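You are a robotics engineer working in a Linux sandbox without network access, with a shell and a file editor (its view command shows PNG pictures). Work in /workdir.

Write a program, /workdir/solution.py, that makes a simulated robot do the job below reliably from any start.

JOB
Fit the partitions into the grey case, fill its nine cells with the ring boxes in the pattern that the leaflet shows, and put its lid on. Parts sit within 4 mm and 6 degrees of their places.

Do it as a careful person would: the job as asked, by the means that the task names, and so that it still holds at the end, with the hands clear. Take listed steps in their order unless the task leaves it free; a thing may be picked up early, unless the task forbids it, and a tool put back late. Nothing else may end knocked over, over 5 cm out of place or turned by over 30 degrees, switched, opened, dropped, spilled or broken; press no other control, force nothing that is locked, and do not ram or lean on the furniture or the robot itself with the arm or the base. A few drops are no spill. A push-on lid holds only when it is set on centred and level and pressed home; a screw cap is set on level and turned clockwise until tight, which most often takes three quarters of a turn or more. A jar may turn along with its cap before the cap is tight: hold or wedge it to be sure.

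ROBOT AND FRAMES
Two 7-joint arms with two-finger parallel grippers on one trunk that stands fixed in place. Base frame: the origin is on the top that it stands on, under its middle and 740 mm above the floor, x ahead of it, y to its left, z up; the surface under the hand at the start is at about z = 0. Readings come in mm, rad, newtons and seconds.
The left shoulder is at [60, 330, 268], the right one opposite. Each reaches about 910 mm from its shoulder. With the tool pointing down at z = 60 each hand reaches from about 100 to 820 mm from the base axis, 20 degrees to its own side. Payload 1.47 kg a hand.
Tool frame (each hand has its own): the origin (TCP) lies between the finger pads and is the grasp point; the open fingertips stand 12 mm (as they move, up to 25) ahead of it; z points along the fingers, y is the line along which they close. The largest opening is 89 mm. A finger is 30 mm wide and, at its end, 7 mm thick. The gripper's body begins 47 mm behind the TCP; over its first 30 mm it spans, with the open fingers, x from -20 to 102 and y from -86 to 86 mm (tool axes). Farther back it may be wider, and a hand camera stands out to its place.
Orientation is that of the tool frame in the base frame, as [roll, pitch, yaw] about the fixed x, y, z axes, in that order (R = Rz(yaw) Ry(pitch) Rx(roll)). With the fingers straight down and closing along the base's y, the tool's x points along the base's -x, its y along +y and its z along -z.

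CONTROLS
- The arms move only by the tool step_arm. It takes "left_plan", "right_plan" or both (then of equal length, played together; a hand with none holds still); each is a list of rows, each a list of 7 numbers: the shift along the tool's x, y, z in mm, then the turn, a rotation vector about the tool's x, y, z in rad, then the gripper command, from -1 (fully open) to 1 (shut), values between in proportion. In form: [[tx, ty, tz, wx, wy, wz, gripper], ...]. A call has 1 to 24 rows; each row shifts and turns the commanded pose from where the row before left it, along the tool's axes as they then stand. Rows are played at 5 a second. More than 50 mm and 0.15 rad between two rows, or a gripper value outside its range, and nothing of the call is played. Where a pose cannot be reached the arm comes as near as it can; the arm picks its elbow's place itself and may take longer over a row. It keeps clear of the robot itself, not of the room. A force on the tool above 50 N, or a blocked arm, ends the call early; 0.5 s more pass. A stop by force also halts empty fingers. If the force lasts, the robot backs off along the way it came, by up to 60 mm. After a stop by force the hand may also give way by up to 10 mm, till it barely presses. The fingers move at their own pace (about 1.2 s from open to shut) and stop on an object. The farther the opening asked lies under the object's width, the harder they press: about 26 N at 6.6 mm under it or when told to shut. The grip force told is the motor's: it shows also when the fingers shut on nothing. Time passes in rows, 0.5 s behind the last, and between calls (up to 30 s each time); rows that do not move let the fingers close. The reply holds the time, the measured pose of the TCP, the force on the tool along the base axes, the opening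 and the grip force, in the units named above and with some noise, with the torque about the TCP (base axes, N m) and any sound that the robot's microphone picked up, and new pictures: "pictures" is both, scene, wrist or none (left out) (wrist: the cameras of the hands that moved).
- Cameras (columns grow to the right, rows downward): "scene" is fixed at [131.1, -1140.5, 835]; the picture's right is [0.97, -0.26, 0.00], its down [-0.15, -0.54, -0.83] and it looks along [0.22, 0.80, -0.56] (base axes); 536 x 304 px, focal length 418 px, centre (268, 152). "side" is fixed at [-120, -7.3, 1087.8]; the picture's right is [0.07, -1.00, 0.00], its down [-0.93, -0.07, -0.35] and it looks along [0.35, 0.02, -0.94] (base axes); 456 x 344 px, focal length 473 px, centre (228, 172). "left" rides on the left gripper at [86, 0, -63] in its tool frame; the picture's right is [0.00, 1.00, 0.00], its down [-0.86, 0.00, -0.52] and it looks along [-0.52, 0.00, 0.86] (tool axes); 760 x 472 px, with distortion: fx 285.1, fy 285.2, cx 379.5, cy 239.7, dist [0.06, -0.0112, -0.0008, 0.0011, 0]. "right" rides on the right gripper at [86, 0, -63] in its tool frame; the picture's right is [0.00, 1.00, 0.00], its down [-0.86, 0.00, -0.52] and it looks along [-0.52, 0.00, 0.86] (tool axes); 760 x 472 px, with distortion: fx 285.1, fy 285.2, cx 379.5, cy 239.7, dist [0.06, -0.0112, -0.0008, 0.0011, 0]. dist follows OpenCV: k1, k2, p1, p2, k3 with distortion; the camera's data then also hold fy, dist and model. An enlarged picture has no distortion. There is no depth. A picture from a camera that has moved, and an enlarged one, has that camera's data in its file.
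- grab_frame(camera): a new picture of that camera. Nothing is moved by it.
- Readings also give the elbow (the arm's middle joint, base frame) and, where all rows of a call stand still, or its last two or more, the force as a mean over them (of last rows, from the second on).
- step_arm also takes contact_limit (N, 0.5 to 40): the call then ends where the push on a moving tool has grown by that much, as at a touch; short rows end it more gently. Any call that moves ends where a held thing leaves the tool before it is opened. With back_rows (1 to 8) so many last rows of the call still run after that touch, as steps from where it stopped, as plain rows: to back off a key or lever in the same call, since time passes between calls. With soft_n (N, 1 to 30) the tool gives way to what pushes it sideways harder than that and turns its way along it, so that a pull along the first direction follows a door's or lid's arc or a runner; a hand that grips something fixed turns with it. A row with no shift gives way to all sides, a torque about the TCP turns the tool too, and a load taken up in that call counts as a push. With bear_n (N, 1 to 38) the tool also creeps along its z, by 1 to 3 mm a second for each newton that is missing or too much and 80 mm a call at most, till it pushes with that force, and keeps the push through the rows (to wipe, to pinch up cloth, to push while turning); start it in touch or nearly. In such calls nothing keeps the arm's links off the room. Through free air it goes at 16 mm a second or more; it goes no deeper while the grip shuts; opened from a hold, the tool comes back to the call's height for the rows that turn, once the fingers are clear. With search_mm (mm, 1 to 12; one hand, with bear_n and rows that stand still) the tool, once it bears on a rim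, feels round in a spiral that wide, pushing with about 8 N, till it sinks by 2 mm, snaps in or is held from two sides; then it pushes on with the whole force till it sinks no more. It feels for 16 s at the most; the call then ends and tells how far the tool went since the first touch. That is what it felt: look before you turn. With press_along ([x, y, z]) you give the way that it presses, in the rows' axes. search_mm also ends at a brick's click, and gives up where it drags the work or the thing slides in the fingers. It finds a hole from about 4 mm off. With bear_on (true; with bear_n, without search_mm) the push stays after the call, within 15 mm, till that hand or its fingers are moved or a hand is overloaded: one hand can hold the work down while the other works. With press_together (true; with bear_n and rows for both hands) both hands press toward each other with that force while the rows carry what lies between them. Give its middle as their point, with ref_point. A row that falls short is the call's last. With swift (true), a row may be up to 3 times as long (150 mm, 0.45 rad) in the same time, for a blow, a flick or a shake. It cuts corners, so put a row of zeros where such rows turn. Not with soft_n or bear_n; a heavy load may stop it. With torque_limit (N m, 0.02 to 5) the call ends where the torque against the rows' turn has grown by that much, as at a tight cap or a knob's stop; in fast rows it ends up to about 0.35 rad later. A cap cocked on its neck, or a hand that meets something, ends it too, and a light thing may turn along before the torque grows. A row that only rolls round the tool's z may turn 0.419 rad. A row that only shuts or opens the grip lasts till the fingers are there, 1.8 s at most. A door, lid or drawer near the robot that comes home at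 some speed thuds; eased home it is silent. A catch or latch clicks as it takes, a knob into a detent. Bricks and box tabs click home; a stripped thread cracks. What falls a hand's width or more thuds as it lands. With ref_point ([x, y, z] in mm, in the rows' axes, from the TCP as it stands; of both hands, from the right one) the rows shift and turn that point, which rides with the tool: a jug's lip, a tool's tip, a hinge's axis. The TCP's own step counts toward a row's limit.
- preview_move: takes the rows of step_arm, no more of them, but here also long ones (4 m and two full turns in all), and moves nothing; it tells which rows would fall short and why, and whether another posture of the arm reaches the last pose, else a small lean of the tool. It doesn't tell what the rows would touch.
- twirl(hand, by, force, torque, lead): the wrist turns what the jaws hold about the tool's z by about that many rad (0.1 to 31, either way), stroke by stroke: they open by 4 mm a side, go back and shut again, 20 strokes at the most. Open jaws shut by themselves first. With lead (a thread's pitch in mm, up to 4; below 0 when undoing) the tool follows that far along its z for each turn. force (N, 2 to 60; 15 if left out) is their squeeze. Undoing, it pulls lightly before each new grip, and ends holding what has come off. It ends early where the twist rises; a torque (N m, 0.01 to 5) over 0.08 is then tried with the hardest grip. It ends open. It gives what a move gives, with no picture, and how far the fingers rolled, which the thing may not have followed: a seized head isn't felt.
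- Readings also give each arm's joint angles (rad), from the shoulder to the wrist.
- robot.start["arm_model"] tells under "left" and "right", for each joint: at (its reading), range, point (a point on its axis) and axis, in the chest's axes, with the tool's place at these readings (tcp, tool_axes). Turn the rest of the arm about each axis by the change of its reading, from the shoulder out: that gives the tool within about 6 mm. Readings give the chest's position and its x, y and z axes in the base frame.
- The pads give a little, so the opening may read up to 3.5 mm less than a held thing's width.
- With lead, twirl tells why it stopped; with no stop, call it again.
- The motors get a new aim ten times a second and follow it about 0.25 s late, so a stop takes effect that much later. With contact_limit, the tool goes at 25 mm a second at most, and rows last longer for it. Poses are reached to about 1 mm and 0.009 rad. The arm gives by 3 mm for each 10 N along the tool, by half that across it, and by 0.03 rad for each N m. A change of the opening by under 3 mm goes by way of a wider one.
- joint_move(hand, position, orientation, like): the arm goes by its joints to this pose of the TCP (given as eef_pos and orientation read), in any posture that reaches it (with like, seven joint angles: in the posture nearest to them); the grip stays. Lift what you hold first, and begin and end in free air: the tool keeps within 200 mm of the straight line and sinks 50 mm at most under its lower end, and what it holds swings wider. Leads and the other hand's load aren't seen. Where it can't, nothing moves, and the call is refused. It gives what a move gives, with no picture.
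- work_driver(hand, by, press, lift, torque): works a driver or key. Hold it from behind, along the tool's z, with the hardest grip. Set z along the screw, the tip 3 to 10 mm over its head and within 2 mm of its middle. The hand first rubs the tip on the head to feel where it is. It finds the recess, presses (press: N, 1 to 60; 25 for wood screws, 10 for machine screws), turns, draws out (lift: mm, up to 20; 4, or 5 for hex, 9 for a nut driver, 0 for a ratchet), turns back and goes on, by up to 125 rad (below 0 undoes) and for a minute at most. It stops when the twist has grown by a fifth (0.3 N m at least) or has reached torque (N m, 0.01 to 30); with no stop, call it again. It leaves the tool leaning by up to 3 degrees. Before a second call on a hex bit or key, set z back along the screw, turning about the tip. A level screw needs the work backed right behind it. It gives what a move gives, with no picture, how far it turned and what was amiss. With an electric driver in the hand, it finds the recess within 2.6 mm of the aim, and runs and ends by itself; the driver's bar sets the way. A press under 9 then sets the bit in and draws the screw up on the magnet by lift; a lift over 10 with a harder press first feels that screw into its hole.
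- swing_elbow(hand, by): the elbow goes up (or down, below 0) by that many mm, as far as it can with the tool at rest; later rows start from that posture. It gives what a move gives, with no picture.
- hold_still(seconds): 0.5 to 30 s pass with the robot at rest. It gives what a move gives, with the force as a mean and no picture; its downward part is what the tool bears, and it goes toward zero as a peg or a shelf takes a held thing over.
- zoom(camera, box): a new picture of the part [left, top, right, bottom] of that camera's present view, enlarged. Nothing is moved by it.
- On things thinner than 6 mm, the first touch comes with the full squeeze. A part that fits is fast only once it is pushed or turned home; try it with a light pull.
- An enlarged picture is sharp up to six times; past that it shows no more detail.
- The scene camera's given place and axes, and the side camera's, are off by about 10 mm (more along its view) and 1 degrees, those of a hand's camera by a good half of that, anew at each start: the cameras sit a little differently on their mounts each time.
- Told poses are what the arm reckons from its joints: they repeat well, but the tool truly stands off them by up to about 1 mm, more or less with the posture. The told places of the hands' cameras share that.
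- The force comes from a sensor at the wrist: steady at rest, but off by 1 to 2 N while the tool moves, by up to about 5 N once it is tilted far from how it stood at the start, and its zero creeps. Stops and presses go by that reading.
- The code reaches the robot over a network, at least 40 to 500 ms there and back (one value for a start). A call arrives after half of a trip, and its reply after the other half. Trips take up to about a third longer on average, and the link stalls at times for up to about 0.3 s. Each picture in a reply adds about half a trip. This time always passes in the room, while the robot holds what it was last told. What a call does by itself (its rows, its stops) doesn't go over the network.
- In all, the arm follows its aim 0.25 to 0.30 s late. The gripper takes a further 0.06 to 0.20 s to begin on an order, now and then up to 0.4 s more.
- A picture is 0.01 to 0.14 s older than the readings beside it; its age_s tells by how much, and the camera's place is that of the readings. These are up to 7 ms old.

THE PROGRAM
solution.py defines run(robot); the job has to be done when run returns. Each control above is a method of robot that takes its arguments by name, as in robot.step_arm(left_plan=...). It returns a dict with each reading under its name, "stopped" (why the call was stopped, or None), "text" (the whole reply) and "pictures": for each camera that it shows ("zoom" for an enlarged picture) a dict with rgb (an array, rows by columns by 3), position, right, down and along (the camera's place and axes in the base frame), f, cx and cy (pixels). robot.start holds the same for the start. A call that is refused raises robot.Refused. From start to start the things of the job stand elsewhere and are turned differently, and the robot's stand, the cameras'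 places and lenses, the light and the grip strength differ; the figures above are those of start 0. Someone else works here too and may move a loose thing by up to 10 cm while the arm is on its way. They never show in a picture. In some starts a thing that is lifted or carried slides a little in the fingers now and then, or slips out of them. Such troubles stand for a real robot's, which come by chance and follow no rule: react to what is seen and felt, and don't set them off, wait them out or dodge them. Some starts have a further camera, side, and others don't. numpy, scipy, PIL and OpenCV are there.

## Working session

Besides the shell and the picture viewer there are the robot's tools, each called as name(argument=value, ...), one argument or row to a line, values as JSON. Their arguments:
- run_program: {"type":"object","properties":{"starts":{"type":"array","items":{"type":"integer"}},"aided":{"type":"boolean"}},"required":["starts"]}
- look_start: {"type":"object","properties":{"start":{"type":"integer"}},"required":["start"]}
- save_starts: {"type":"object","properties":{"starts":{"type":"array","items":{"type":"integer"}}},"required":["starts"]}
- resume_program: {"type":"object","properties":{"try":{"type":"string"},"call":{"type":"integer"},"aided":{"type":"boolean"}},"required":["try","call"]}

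Start 0 reads:
t: 0.0
left_eef_pos: [381.9, 261.2, 306.7]
left_orientation: [-3.142, 0.0, -3.141]
left_contact_force: [0.0, 0.0, 0.0]
left_wrist_torque: [0.0, 0.0, 0.0]
left_grip_width: 88.8
left_grip_force: 0.1
left_joint angles: [0.599, -0.541, -0.302, 2.29, -0.157, 1.375, -2.772]
left_elbow: [-21.0, 404.0, 544.8]
right_eef_pos: [434.7, -158.2, 237.9]
right_orientation: [-3.142, 0.0, -3.14]
right_contact_force: [0.0, 0.0, 0.0]
right_wrist_torque: [0.0, 0.0, 0.0]
right_grip_width: 88.8
right_grip_force: 0.0
right_joint angles: [1.457, -0.344, -0.932, 2.213, -0.3, 1.157, -2.463]
right_elbow: [93.9, -404.0, 553.9]
chest position: [-0.1, 0.1, 268.0]
chest axes: [[1.0, 0.0004, 0.0], [-0.0004, 1.0, 0.0], [0.0, 0.0, 1.0]]
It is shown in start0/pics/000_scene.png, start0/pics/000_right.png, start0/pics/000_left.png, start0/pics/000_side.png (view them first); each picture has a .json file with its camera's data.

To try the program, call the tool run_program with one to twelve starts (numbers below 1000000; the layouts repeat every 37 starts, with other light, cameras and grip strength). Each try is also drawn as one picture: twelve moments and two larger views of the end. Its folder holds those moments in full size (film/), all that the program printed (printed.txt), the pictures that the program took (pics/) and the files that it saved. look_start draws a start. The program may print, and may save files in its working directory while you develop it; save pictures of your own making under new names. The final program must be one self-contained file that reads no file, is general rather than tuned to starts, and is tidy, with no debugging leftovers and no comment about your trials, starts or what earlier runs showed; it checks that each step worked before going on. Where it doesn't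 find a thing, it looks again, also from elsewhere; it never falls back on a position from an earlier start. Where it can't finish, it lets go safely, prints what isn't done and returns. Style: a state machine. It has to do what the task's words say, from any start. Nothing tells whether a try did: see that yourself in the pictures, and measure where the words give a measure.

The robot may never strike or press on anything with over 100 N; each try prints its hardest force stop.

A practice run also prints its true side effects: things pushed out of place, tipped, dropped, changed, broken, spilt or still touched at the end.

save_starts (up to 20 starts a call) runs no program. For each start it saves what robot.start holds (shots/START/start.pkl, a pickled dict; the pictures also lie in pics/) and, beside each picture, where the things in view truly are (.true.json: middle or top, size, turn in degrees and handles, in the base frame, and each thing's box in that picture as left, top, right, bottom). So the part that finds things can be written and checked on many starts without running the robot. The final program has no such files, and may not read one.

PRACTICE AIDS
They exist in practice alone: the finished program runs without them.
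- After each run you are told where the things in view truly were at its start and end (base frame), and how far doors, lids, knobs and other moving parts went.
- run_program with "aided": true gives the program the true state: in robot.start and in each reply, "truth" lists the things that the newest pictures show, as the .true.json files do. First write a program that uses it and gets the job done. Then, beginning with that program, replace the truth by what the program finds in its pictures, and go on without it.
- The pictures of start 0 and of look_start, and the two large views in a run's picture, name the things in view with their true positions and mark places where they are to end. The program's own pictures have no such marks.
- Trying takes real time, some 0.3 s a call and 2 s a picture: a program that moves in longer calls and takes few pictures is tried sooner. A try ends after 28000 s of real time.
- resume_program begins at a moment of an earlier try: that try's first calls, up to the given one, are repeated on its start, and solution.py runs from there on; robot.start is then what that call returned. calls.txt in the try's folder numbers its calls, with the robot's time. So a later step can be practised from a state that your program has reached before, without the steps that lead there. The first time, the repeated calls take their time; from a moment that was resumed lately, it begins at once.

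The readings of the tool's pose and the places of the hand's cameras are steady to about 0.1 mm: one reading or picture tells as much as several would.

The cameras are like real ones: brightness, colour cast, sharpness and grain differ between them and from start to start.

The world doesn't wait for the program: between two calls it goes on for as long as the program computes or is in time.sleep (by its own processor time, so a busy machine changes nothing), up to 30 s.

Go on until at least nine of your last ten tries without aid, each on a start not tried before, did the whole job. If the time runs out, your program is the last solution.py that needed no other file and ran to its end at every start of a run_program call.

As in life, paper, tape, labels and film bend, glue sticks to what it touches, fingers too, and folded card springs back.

```bash
cd /workdir; ls -laR . | head -50; cat start0/pics/*.json; nproc; free -g; python3 -c "import cv2, scipy, numpy; print(cv2.__version__, scipy.__version__, numpy.__version__)"
```

```text
.:
total 16
drwxr-xr-x  4 agent agent 4096 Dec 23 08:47 .
drwxr-xr-x 22 root  root  4096 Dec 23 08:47 ..
drwxr-xr-x  2 agent agent 4096 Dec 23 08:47 pics
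drwxr-xr-x  3 agent agent 4096 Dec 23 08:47 start0

./pics:
total 8
drwxr-xr-x 2 agent agent 4096 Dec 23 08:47 .
drwxr-xr-x 4 agent agent 4096 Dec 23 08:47 ..

./start0:
total 12
drwxr-xr-x 3 agent agent 4096 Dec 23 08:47 .
drwxr-xr-x 4 agent agent 4096 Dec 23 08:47 ..
drwxr-xr-x 2 agent agent 4096 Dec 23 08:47 pics

./start0/pics:
total 1396
drwxr-xr-x 2 agent agent   4096 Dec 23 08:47 .
drwxr-xr-x 3 agent agent   4096 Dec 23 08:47 ..
-rw-r--r-- 1 agent agent    268 Jan  1  1970 000_left.json
-rw-r--r-- 1 agent agent 394453 Jan  1  1970 000_left.png
-rw-r--r-- 1 agent agent    270 Jan  1  1970 000_right.json
-rw-r--r-- 1 agent agent 499742 Jan  1  1970 000_right.png
-rw-r--r-- 1 agent agent    196 Jan  1  1970 000_scene.json
-rw-r--r-- 1 agent agent 239958 Jan  1  1970 000_scene.png
-rw-r--r-- 1 agent agent    195 Jan  1  1970 000_side.json
-rw-r--r-- 1 agent agent 259351 Jan  1  1970 000_side.png
{"position": [296.1, 261.0, 369.2], "right": [-0.0017, 1.0, 0.0008], "down": [0.8565, 0.001, 0.5161], "along": [0.5161, 0.0016, -0.8565], "f": 285.1, "cx": 379.5, "cy": 239.7, "fy": 285.2, "dist": [0.06, -0.0112, -0.0008, 0.0011, 0], "model": "radial", "age_s": 0.017}{"position": [349.6, -158.2, 299.5], "right": [-0.0021, 1.0, 0.0005], "down": [0.8565, 0.0016, 0.5161], "along": [0.5161, 0.0016, -0.8565], "f": 285.1, "cx": 379.5, "cy": 239.7, "fy": 285.2, "dist": [0.06, -0.0112, -0.0008, 0.0011, 0], "model": "radial", "age_s": 0.039}{"position": [131.1, -1140.5, 835.0], "right": [0.9652, -0.2617, 0.0], "down": [-0.1477, -0.5447, -0.8255], "along": [0.216, 0.7968, -0.5643], "f": 417.6, "cx": 268.0, "cy": 152.0, "age_s": 0.064}{"position": [-120.0, -7.3, 1087.8], "right": [0.0706, -0.9975, 0.0], "down": [-0.9346, -0.0661, -0.3496], "along": [0.3487, 0.0247, -0.9369], "f": 472.6,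 "cx": 228.0, "cy": 172.0, "age_s": 0.08}2
               total        used        free      shared  buff/cache   available
Mem:               3           0           3           0           0           3
Swap:              0           0           0
4.12.0 1.16.1 2.3.5
```

View /workdir/start0/pics/000_scene.png

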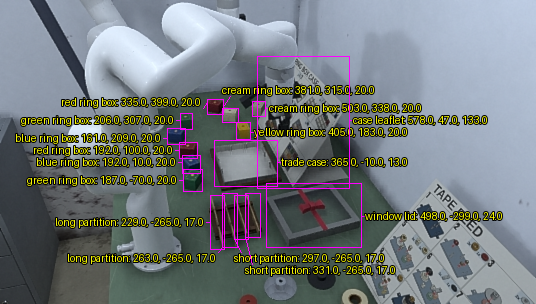

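View /workdir/start0/pics/000_right.png

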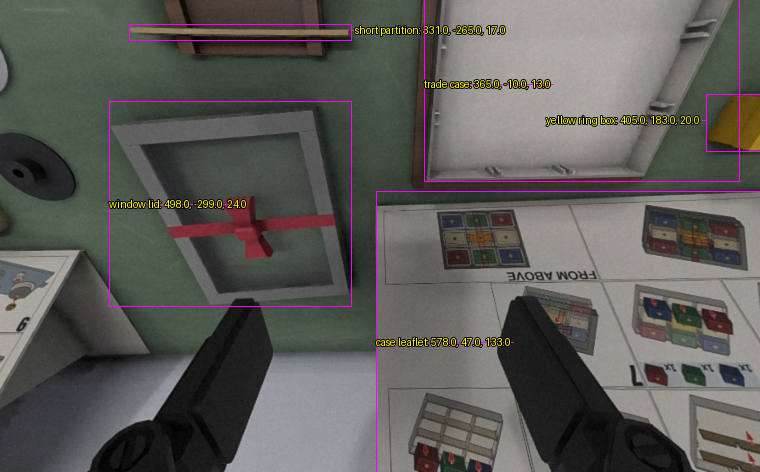

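View /workdir/start0/pics/000_left.png

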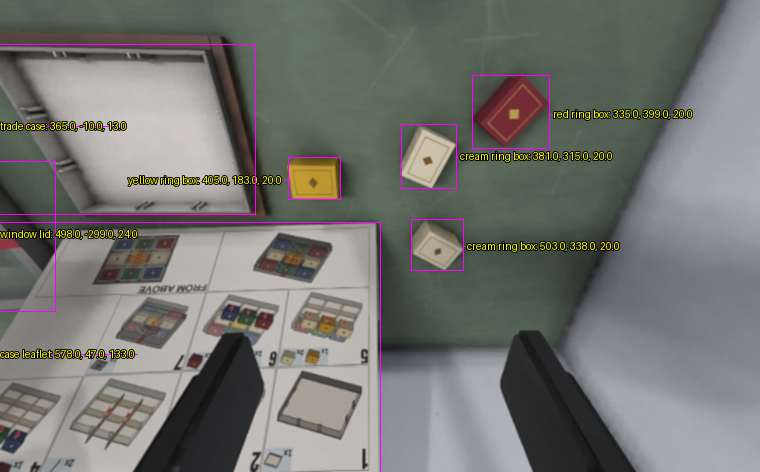

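View /workdir/start0/pics/000_side.png

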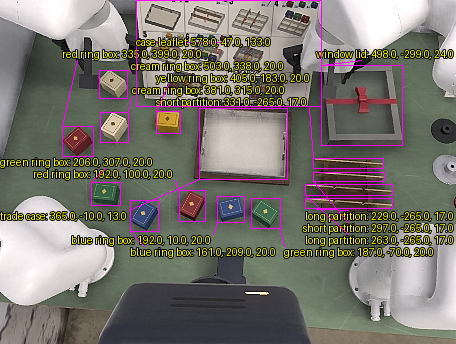

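save_starts(
  starts=[0,1,2,3,4,5,6,7,8,9,10,11,12,13,14,15,16,17,18,19],
)

```text
shots/0: start.pkl, pics/000_scene.true.json, pics/000_right.true.json, pics/000_left.true.json, pics/000_side.true.json
shots/1: start.pkl, pics/000_scene.true.json, pics/000_right.true.json, pics/000_left.true.json, pics/000_side.true.json
shots/2: start.pkl, pics/000_scene.true.json, pics/000_right.true.json, pics/000_left.true.json, pics/000_side.true.json
shots/3: start.pkl, pics/000_scene.true.json, pics/000_right.true.json, pics/000_left.true.json, pics/000_side.true.json
shots/4: start.pkl, pics/000_scene.true.json, pics/000_right.true.json, pics/000_left.true.json, pics/000_side.true.json
shots/5: start.pkl, pics/000_scene.true.json, pics/000_right.true.json, pics/000_left.true.json, pics/000_side.true.json
shots/6: start.pkl, pics/000_scene.true.json, pics/000_right.true.json, pics/000_left.true.json, pics/000_side.true.json
shots/7: start.pkl, pics/000_scene.true.json, pics/000_right.true.json, pics/000_left.true.json, pics/000_side.true.json
shots/8: start.pkl, pics/000_scene.true.json, pics/000_right.true.json, pics/000_left.true.json, pics/000_side.true.json
shots/9: start.pkl, pics/000_scene.true.json, pics/000_right.true.json, pics/000_left.true.json, pics/000_side.true.json
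shots/10: start.pkl, pics/000_scene.true.json, pics/000_right.true.json, pics/000_left.true.json, pics/000_side.true.json
shots/11: start.pkl, pics/000_scene.true.json, pics/000_right.true.json, pics/000_left.true.json, pics/000_side.true.json
shots/12: start.pkl, pics/000_scene.true.json, pics/000_right.true.json, pics/000_left.true.json, pics/000_side.true.json
shots/13: start.pkl, pics/000_scene.true.json, pics/000_right.true.json, pics/000_left.true.json, pics/000_side.true.json
shots/14: start.pkl, pics/000_scene.true.json, pics/000_right.true.json, pics/000_left.true.json, pics/000_side.true.json
shots/15: start.pkl, pics/000_scene.true.json, pics/000_right.true.json, pics/000_left.true.json, pics/000_side.true.json
shots/16: start.pkl, pics/000_scene.true.json, pics/000_right.true.json, pics/000_left.true.json, pics/000_side.true.json
shots/17: start.pkl, pics/000_scene.true.json, pics/000_right.true.json, pics/000_left.true.json, pics/000_side.true.json
shots/18: start.pkl, pics/000_scene.true.json, pics/000_right.true.json, pics/000_left.true.json, pics/000_side.true.json
shots/19: start.pkl, pics/000_scene.true.json, pics/000_right.true.json, pics/000_left.true.json, pics/000_side.true.json
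```

look_start(
  start=1,
)

```text
t: 0.0
left_eef_pos: [451.5, 104.5, 265.7]
left_orientation: [3.137, 0.003, 3.138]
left_contact_force: [0.0, 0.0, 0.0]
left_wrist_torque: [0.0, 0.0, 0.0]
left_grip_width: 88.9
left_grip_force: 0.0
left_joint angles: [0.494, -0.082, 0.031, 2.023, -0.005, 1.199, -2.618]
left_elbow: [83.9, 315.0, 564.0]
right_eef_pos: [448.0, -322.9, 283.3]
right_orientation: [-3.141, 0.0, -3.14]
right_contact_force: [0.0, 0.0, 0.0]
right_wrist_torque: [0.0, 0.0, 0.0]
right_grip_width: 88.9
right_grip_force: 0.0
right_joint angles: [1.168, -0.574, -0.925, 2.168, -0.459, 1.367, -2.716]
right_elbow: [47.1, -467.9, 531.1]
chest position: [0.1, 0.1, 268.2]
chest axes: [[1.0, 0.0004, 0.0], [-0.0004, 1.0, 0.0], [0.0, 0.0, 1.0]]
pictures: runs/002_start1/pics/000_scene.png, runs/002_start1/pics/000_right.png, runs/002_start1/pics/000_left.png, runs/002_start1/pics/000_side.png
```

```bash
cd /workdir; ls shots/0 shots/0/pics; cat shots/0/pics/000_side.true.json; echo; python3 -c "
import pickle
s=pickle.load(open('shots/0/start.pkl','rb'))
for k,v in s.items():
    if k!='pictures': print(k, v)
for k,v in s['pictures'].items():
    print(k,{a:(b if a!='rgb' else b.shape) for a,b in v.items()})
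"
```

```text
shots/0:
pics
start.pkl

shots/0/pics:
000_left.json
000_left.png
000_left.true.json
000_right.json
000_right.png
000_right.true.json
000_scene.json
000_scene.png
000_scene.true.json
000_side.json
000_side.png
000_side.true.json
{"time_s": 0.0, "things": [{"name": "long partition", "centre": [229.0, -265.0, 17.0], "size": [199.0, 3.0, 22.0], "yaw": -90.0, "tilt": 0, "foot_top_z": [6.0, 28.0], "box": [305, 198, 392, 208]}, {"name": "short partition", "centre": [297.0, -265.0, 17.0], "size": [163.0, 3.0, 22.0], "yaw": -90.0, "tilt": 0, "foot_top_z": [6.0, 28.0], "box": [313, 172, 384, 181]}, {"name": "long partition", "centre": [263.0, -265.0, 17.0], "size": [199.0, 3.0, 22.0], "yaw": -90.0, "tilt": 0, "foot_top_z": [6.0, 28.0], "box": [305, 184, 392, 195]}, {"name": "short partition", "centre": [331.0, -265.0, 17.0], "size": [163.0, 3.0, 22.0], "yaw": -90.0, "tilt": 0, "foot_top_z": [6.0, 28.0], "box": [313, 158, 383, 168]}, {"name": "red ring box", "centre": [192.0, 100.0, 20.0], "size": [54.0, 40.0, 40.0], "yaw": 158.0, "tilt": 0, "foot_top_z": [0.0, 40.0], "box": [179, 190, 205, 221]}, {"name": "green ring box", "centre": [206.0, 307.0, 20.0], "size": [54.0, 40.0, 40.0], "yaw": 88.0, "tilt": 0, "foot_top_z": [0.0, 40.0], "box": [91, 182, 120, 205]}, {"name": "blue ring box", "centre": [192.0, 10.0, 20.0], "size": [54.0, 40.0, 40.0], "yaw": 109.0, "tilt": 0, "foot_top_z": [0.0, 40.0], "box": [217, 196, 244, 222]}, {"name": "cream ring box", "centre": [381.0, 315.0, 20.0], "size": [54.0, 40.0, 40.0], "yaw": -24.0, "tilt": 0, "foot_top_z": [0.0, 40.0], "box": [100, 112, 128, 142]}, {"name": "yellow ring box", "centre": [405.0, 183.0, 20.0], "size": [54.0, 40.0, 40.0], "yaw": -91.0, "tilt": 0, "foot_top_z": [0.0, 40.0], "box": [156, 111, 180, 133]}, {"name":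 "cream ring box", "centre": [503.0, 338.0, 20.0], "size": [54.0, 40.0, 40.0], "yaw": -121.0, "tilt": 0, "foot_top_z": [0.0, 40.0], "box": [99, 70, 127, 98]}, {"name": "blue ring box", "centre": [161.0, 209.0, 20.0], "size": [54.0, 40.0, 40.0], "yaw": -24.0, "tilt": 0, "foot_top_z": [0.0, 40.0], "box": [130, 200, 158, 231]}, {"name": "green ring box", "centre": [187.0, -70.0, 20.0], "size": [54.0, 40.0, 40.0], "yaw": -120.0, "tilt": 0, "foot_top_z": [0.0, 40.0], "box": [251, 198, 280, 228]}, {"name": "red ring box", "centre": [335.0, 399.0, 20.0], "size": [54.0, 40.0, 40.0], "yaw": -38.0, "tilt": 0, "foot_top_z": [0.0, 40.0], "box": [62, 126, 93, 156]}, {"name": "window lid", "centre": [498.0, -299.0, 24.0], "size": [214.0, 178.0, 48.0], "yaw": 5.0, "tilt": 0, "foot_top_z": [0.0, 48.0], "box": [321, 65, 402, 145]}, {"name": "trade case", "centre": [365.0, -10.0, 13.0], "size": [207.0, 171.0, 26.0], "yaw": -90.0, "tilt": 0, "foot_top_z": [0.0, 26.0], "box": [199, 108, 287, 179]}, {"name": "case leaflet", "centre": [578.0, 47.0, 133.0], "size": [420.0, 193.0, 265.0], "yaw": -89.0, "tilt": 0, "foot_top_z": [0.0, 265.0], "box": [136, 0, 321, 106]}]}
stopped None
text t: 0.0
left_eef_pos: [381.9, 261.2, 306.7]
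left_orientation: [-3.142, 0.0, -3.141]
left_contact_force: [0.0, 0.0, 0.0]
left_wrist_torque: [0.0, 0.0, 0.0]
left_grip_width: 88.8
left_grip_force: 0.1
left_joint angles: [0.599, -0.541, -0.302, 2.29, -0.157, 1.375, -2.772]
left_elbow: [-21.0, 404.0, 544.8]
right_eef_pos: [434.7, -158.2, 237.9]
right_orientation: [-3.142, 0.0, -3.14]
right_contact_force: [0.0, 0.0, 0.0]
right_wrist_torque: [0.0, 0.0, 0.0]
right_grip_width: 88.8
right_grip_force: 0.0
right_joint angles: [1.457, -0.344, -0.932, 2.213, -0.3, 1.157, -2.463]
right_elbow: [93.9, -404.0, 553.9]
chest position: [-0.1, 0.1, 268.0]
chest axes: [[1.0, 0.0004, 0.0], [-0.0004, 1.0, 0.0], [0.0, 0.0, 1.0]]
t 0.0
left_eef_pos [381.9, 261.2, 306.7]
left_orientation [-3.142, 0.0, -3.141]
left_contact_force [0.0, 0.0, 0.0]
left_wrist_torque [0.0, 0.0, 0.0]
left_grip_width 88.8
left_grip_force 0.1
left_joint angles [0.599, -0.541, -0.302, 2.29, -0.157, 1.375, -2.772]
left_elbow [-21.0, 404.0, 544.8]
right_eef_pos [434.7, -158.2, 237.9]
right_orientation [-3.142, 0.0, -3.14]
right_contact_force [0.0, 0.0, 0.0]
right_wrist_torque [0.0, 0.0, 0.0]
right_grip_width 88.8
right_grip_force 0.0
right_joint angles [1.457, -0.344, -0.932, 2.213, -0.3, 1.157, -2.463]
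right_elbow [93.9, -404.0, 553.9]
chest position [-0.1, 0.1, 268.0]
chest axes [[1.0, 0.0004, 0.0], [-0.0004, 1.0, 0.0], [0.0, 0.0, 1.0]]
arm_model {'left': {'at': [0.59935, -0.5414, -0.30177, 2.28952, -0.15708, 1.37532, -2.77211], 'range': [[-3.05433, 3.05433], [-2.02458, 2.05949], [-3.05433, 3.05433], [-0.05236, 3.15905], [-3.05433, 3.05433], [-1.65806, 3.10669], [-3.05433, 3.05433]], 'point': [[60.0, 330.0, 0.0], [60.0, 330.0, 0.0], [-64.7, 415.2, 251.1], [-20.4, 403.8, 277.0], [311.2, 288.5, 285.6], [311.2, 288.5, 285.6], [382.1, 261.1, 188.6]], 'axis': [[0.0, 0.0, -1.0], [0.5641, 0.8257, 0.0], [0.4255, -0.2907, -0.857], [0.3283, 0.9321, -0.1532], [-0.9149, 0.3541, 0.194], [0.361, 0.9326, 0.0002], [-0.0003, -0.0001, 1.0]], 'slides': [False, False, False, False, False, False, False], 'tcp': [382.1, 261.1, 38.8], 'tool_axes': [[-1.0, -0.0002, -0.0003], [-0.0002, 1.0, 0.0001], [0.0003, 0.0001, -1.0]]}, 'right': {'at': [1.45665, -0.3447, -0.93131, 2.2129, -0.30107, 1.15698, -2.46353], 'range': [[-3.05433, 3.05433], [-2.02458, 2.05949], [-3.05433, 3.05433], [-0.05236, 3.15905], [-3.05433, 3.05433], [-1.65806, 3.10669], [-3.05433, 3.05433]], 'point': [[60.0, -330.0, 0.0], [60.0, -330.0, 0.0], [48.7, -428.3, 275.8], [93.9, -403.8, 286.4], [375.6, -206.2, 216.4], [375.6, -206.2, 216.4], [434.8, -158.5, 119.4]], 'axis': [[0.0, 0.0, 1.0], [-0.9935, 0.1139, 0.0], [-0.0385, -0.3356, 0.9412], [-0.5069, 0.8183, 0.2711], [0.7127, 0.5748, -0.4022], [-0.6279, 0.7783, -0.0004], [0.0002, -0.0004, -1.0]], 'slides': [False, False, False, False, False, False, False], 'tcp': [434.8, -158.5, -30.4], 'tool_axes': [[-1.0, -0.0008, -0.0002], [-0.0008, 1.0, -0.0004], [0.0002, -0.0004, -1.0]]}}
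scene {'position': array([  131.1, -1140.5,   835. ]), 'right': array([ 0.9652, -0.2617,  0.    ]), 'down': array([-0.1477, -0.5447, -0.8255]), 'along': array([ 0.216 ,  0.7968, -0.5643]), 'f': 417.6, 'cx': 268.0, 'cy': 152.0, 'age_s': 0.064, 'rgb': (304, 536, 3)}
right {'position': array([ 349.6, -158.2,  299.5]), 'right': array([-2.1e-03,  1.0e+00,  5.0e-04]), 'down': array([0.8565, 0.0016, 0.5161]), 'along': array([ 0.5161,  0.0016, -0.8565]), 'f': 285.1, 'cx': 379.5, 'cy': 239.7, 'fy': 285.2, 'dist': array([ 0.06  , -0.0112, -0.0008,  0.0011,  0.    ]), 'model': 'radial', 'age_s': 0.039, 'rgb': (472, 760, 3)}
left {'position': array([296.1, 261. , 369.2]), 'right': array([-1.7e-03,  1.0e+00,  8.0e-04]), 'down': array([0.8565, 0.001 , 0.5161]), 'along': array([ 0.5161,  0.0016, -0.8565]), 'f': 285.1, 'cx': 379.5, 'cy': 239.7, 'fy': 285.2, 'dist': array([ 0.06  , -0.0112, -0.0008,  0.0011,  0.    ]), 'model': 'radial', 'age_s': 0.017, 'rgb': (472, 760, 3)}
side {'position': array([-120. ,   -7.3, 1087.8]), 'right': array([ 0.0706, -0.9975,  0.    ]), 'down': array([-0.9346, -0.0661, -0.3496]), 'along': array([ 0.3487,  0.0247, -0.9369]), 'f': 472.6, 'cx': 228.0, 'cy': 172.0, 'age_s': 0.08, 'rgb': (344, 456, 3)}
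```

save_starts(
  starts=[20,21,22,23,24,25,26,27,28,29,30,31,32,33,34,35,36],
)

```text
shots/20: start.pkl, pics/000_scene.true.json, pics/000_right.true.json, pics/000_left.true.json, pics/000_side.true.json
shots/21: start.pkl, pics/000_scene.true.json, pics/000_right.true.json, pics/000_left.true.json, pics/000_side.true.json
shots/22: start.pkl, pics/000_scene.true.json, pics/000_right.true.json, pics/000_left.true.json, pics/000_side.true.json
shots/23: start.pkl, pics/000_scene.true.json, pics/000_right.true.json, pics/000_left.true.json, pics/000_side.true.json
shots/24: start.pkl, pics/000_scene.true.json, pics/000_right.true.json, pics/000_left.true.json, pics/000_side.true.json
shots/25: start.pkl, pics/000_scene.true.json, pics/000_right.true.json, pics/000_left.true.json, pics/000_side.true.json
shots/26: start.pkl, pics/000_scene.true.json, pics/000_right.true.json, pics/000_left.true.json, pics/000_side.true.json
shots/27: start.pkl, pics/000_scene.true.json, pics/000_right.true.json, pics/000_left.true.json, pics/000_side.true.json
shots/28: start.pkl, pics/000_scene.true.json, pics/000_right.true.json, pics/000_left.true.json, pics/000_side.true.json
shots/29: start.pkl, pics/000_scene.true.json, pics/000_right.true.json, pics/000_left.true.json, pics/000_side.true.json
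shots/30: start.pkl, pics/000_scene.true.json, pics/000_right.true.json, pics/000_left.true.json, pics/000_side.true.json
shots/31: start.pkl, pics/000_scene.true.json, pics/000_right.true.json, pics/000_left.true.json, pics/000_side.true.json
shots/32: start.pkl, pics/000_scene.true.json, pics/000_right.true.json, pics/000_left.true.json, pics/000_side.true.json
shots/33: start.pkl, pics/000_scene.true.json, pics/000_right.true.json, pics/000_left.true.json, pics/000_side.true.json
shots/34: start.pkl, pics/000_scene.true.json, pics/000_right.true.json, pics/000_left.true.json, pics/000_side.true.json
shots/35: start.pkl, pics/000_scene.true.json, pics/000_right.true.json, pics/000_left.true.json, pics/000_side.true.json
shots/36: start.pkl, pics/000_scene.true.json, pics/000_right.true.json, pics/000_left.true.json, pics/000_side.true.json
```

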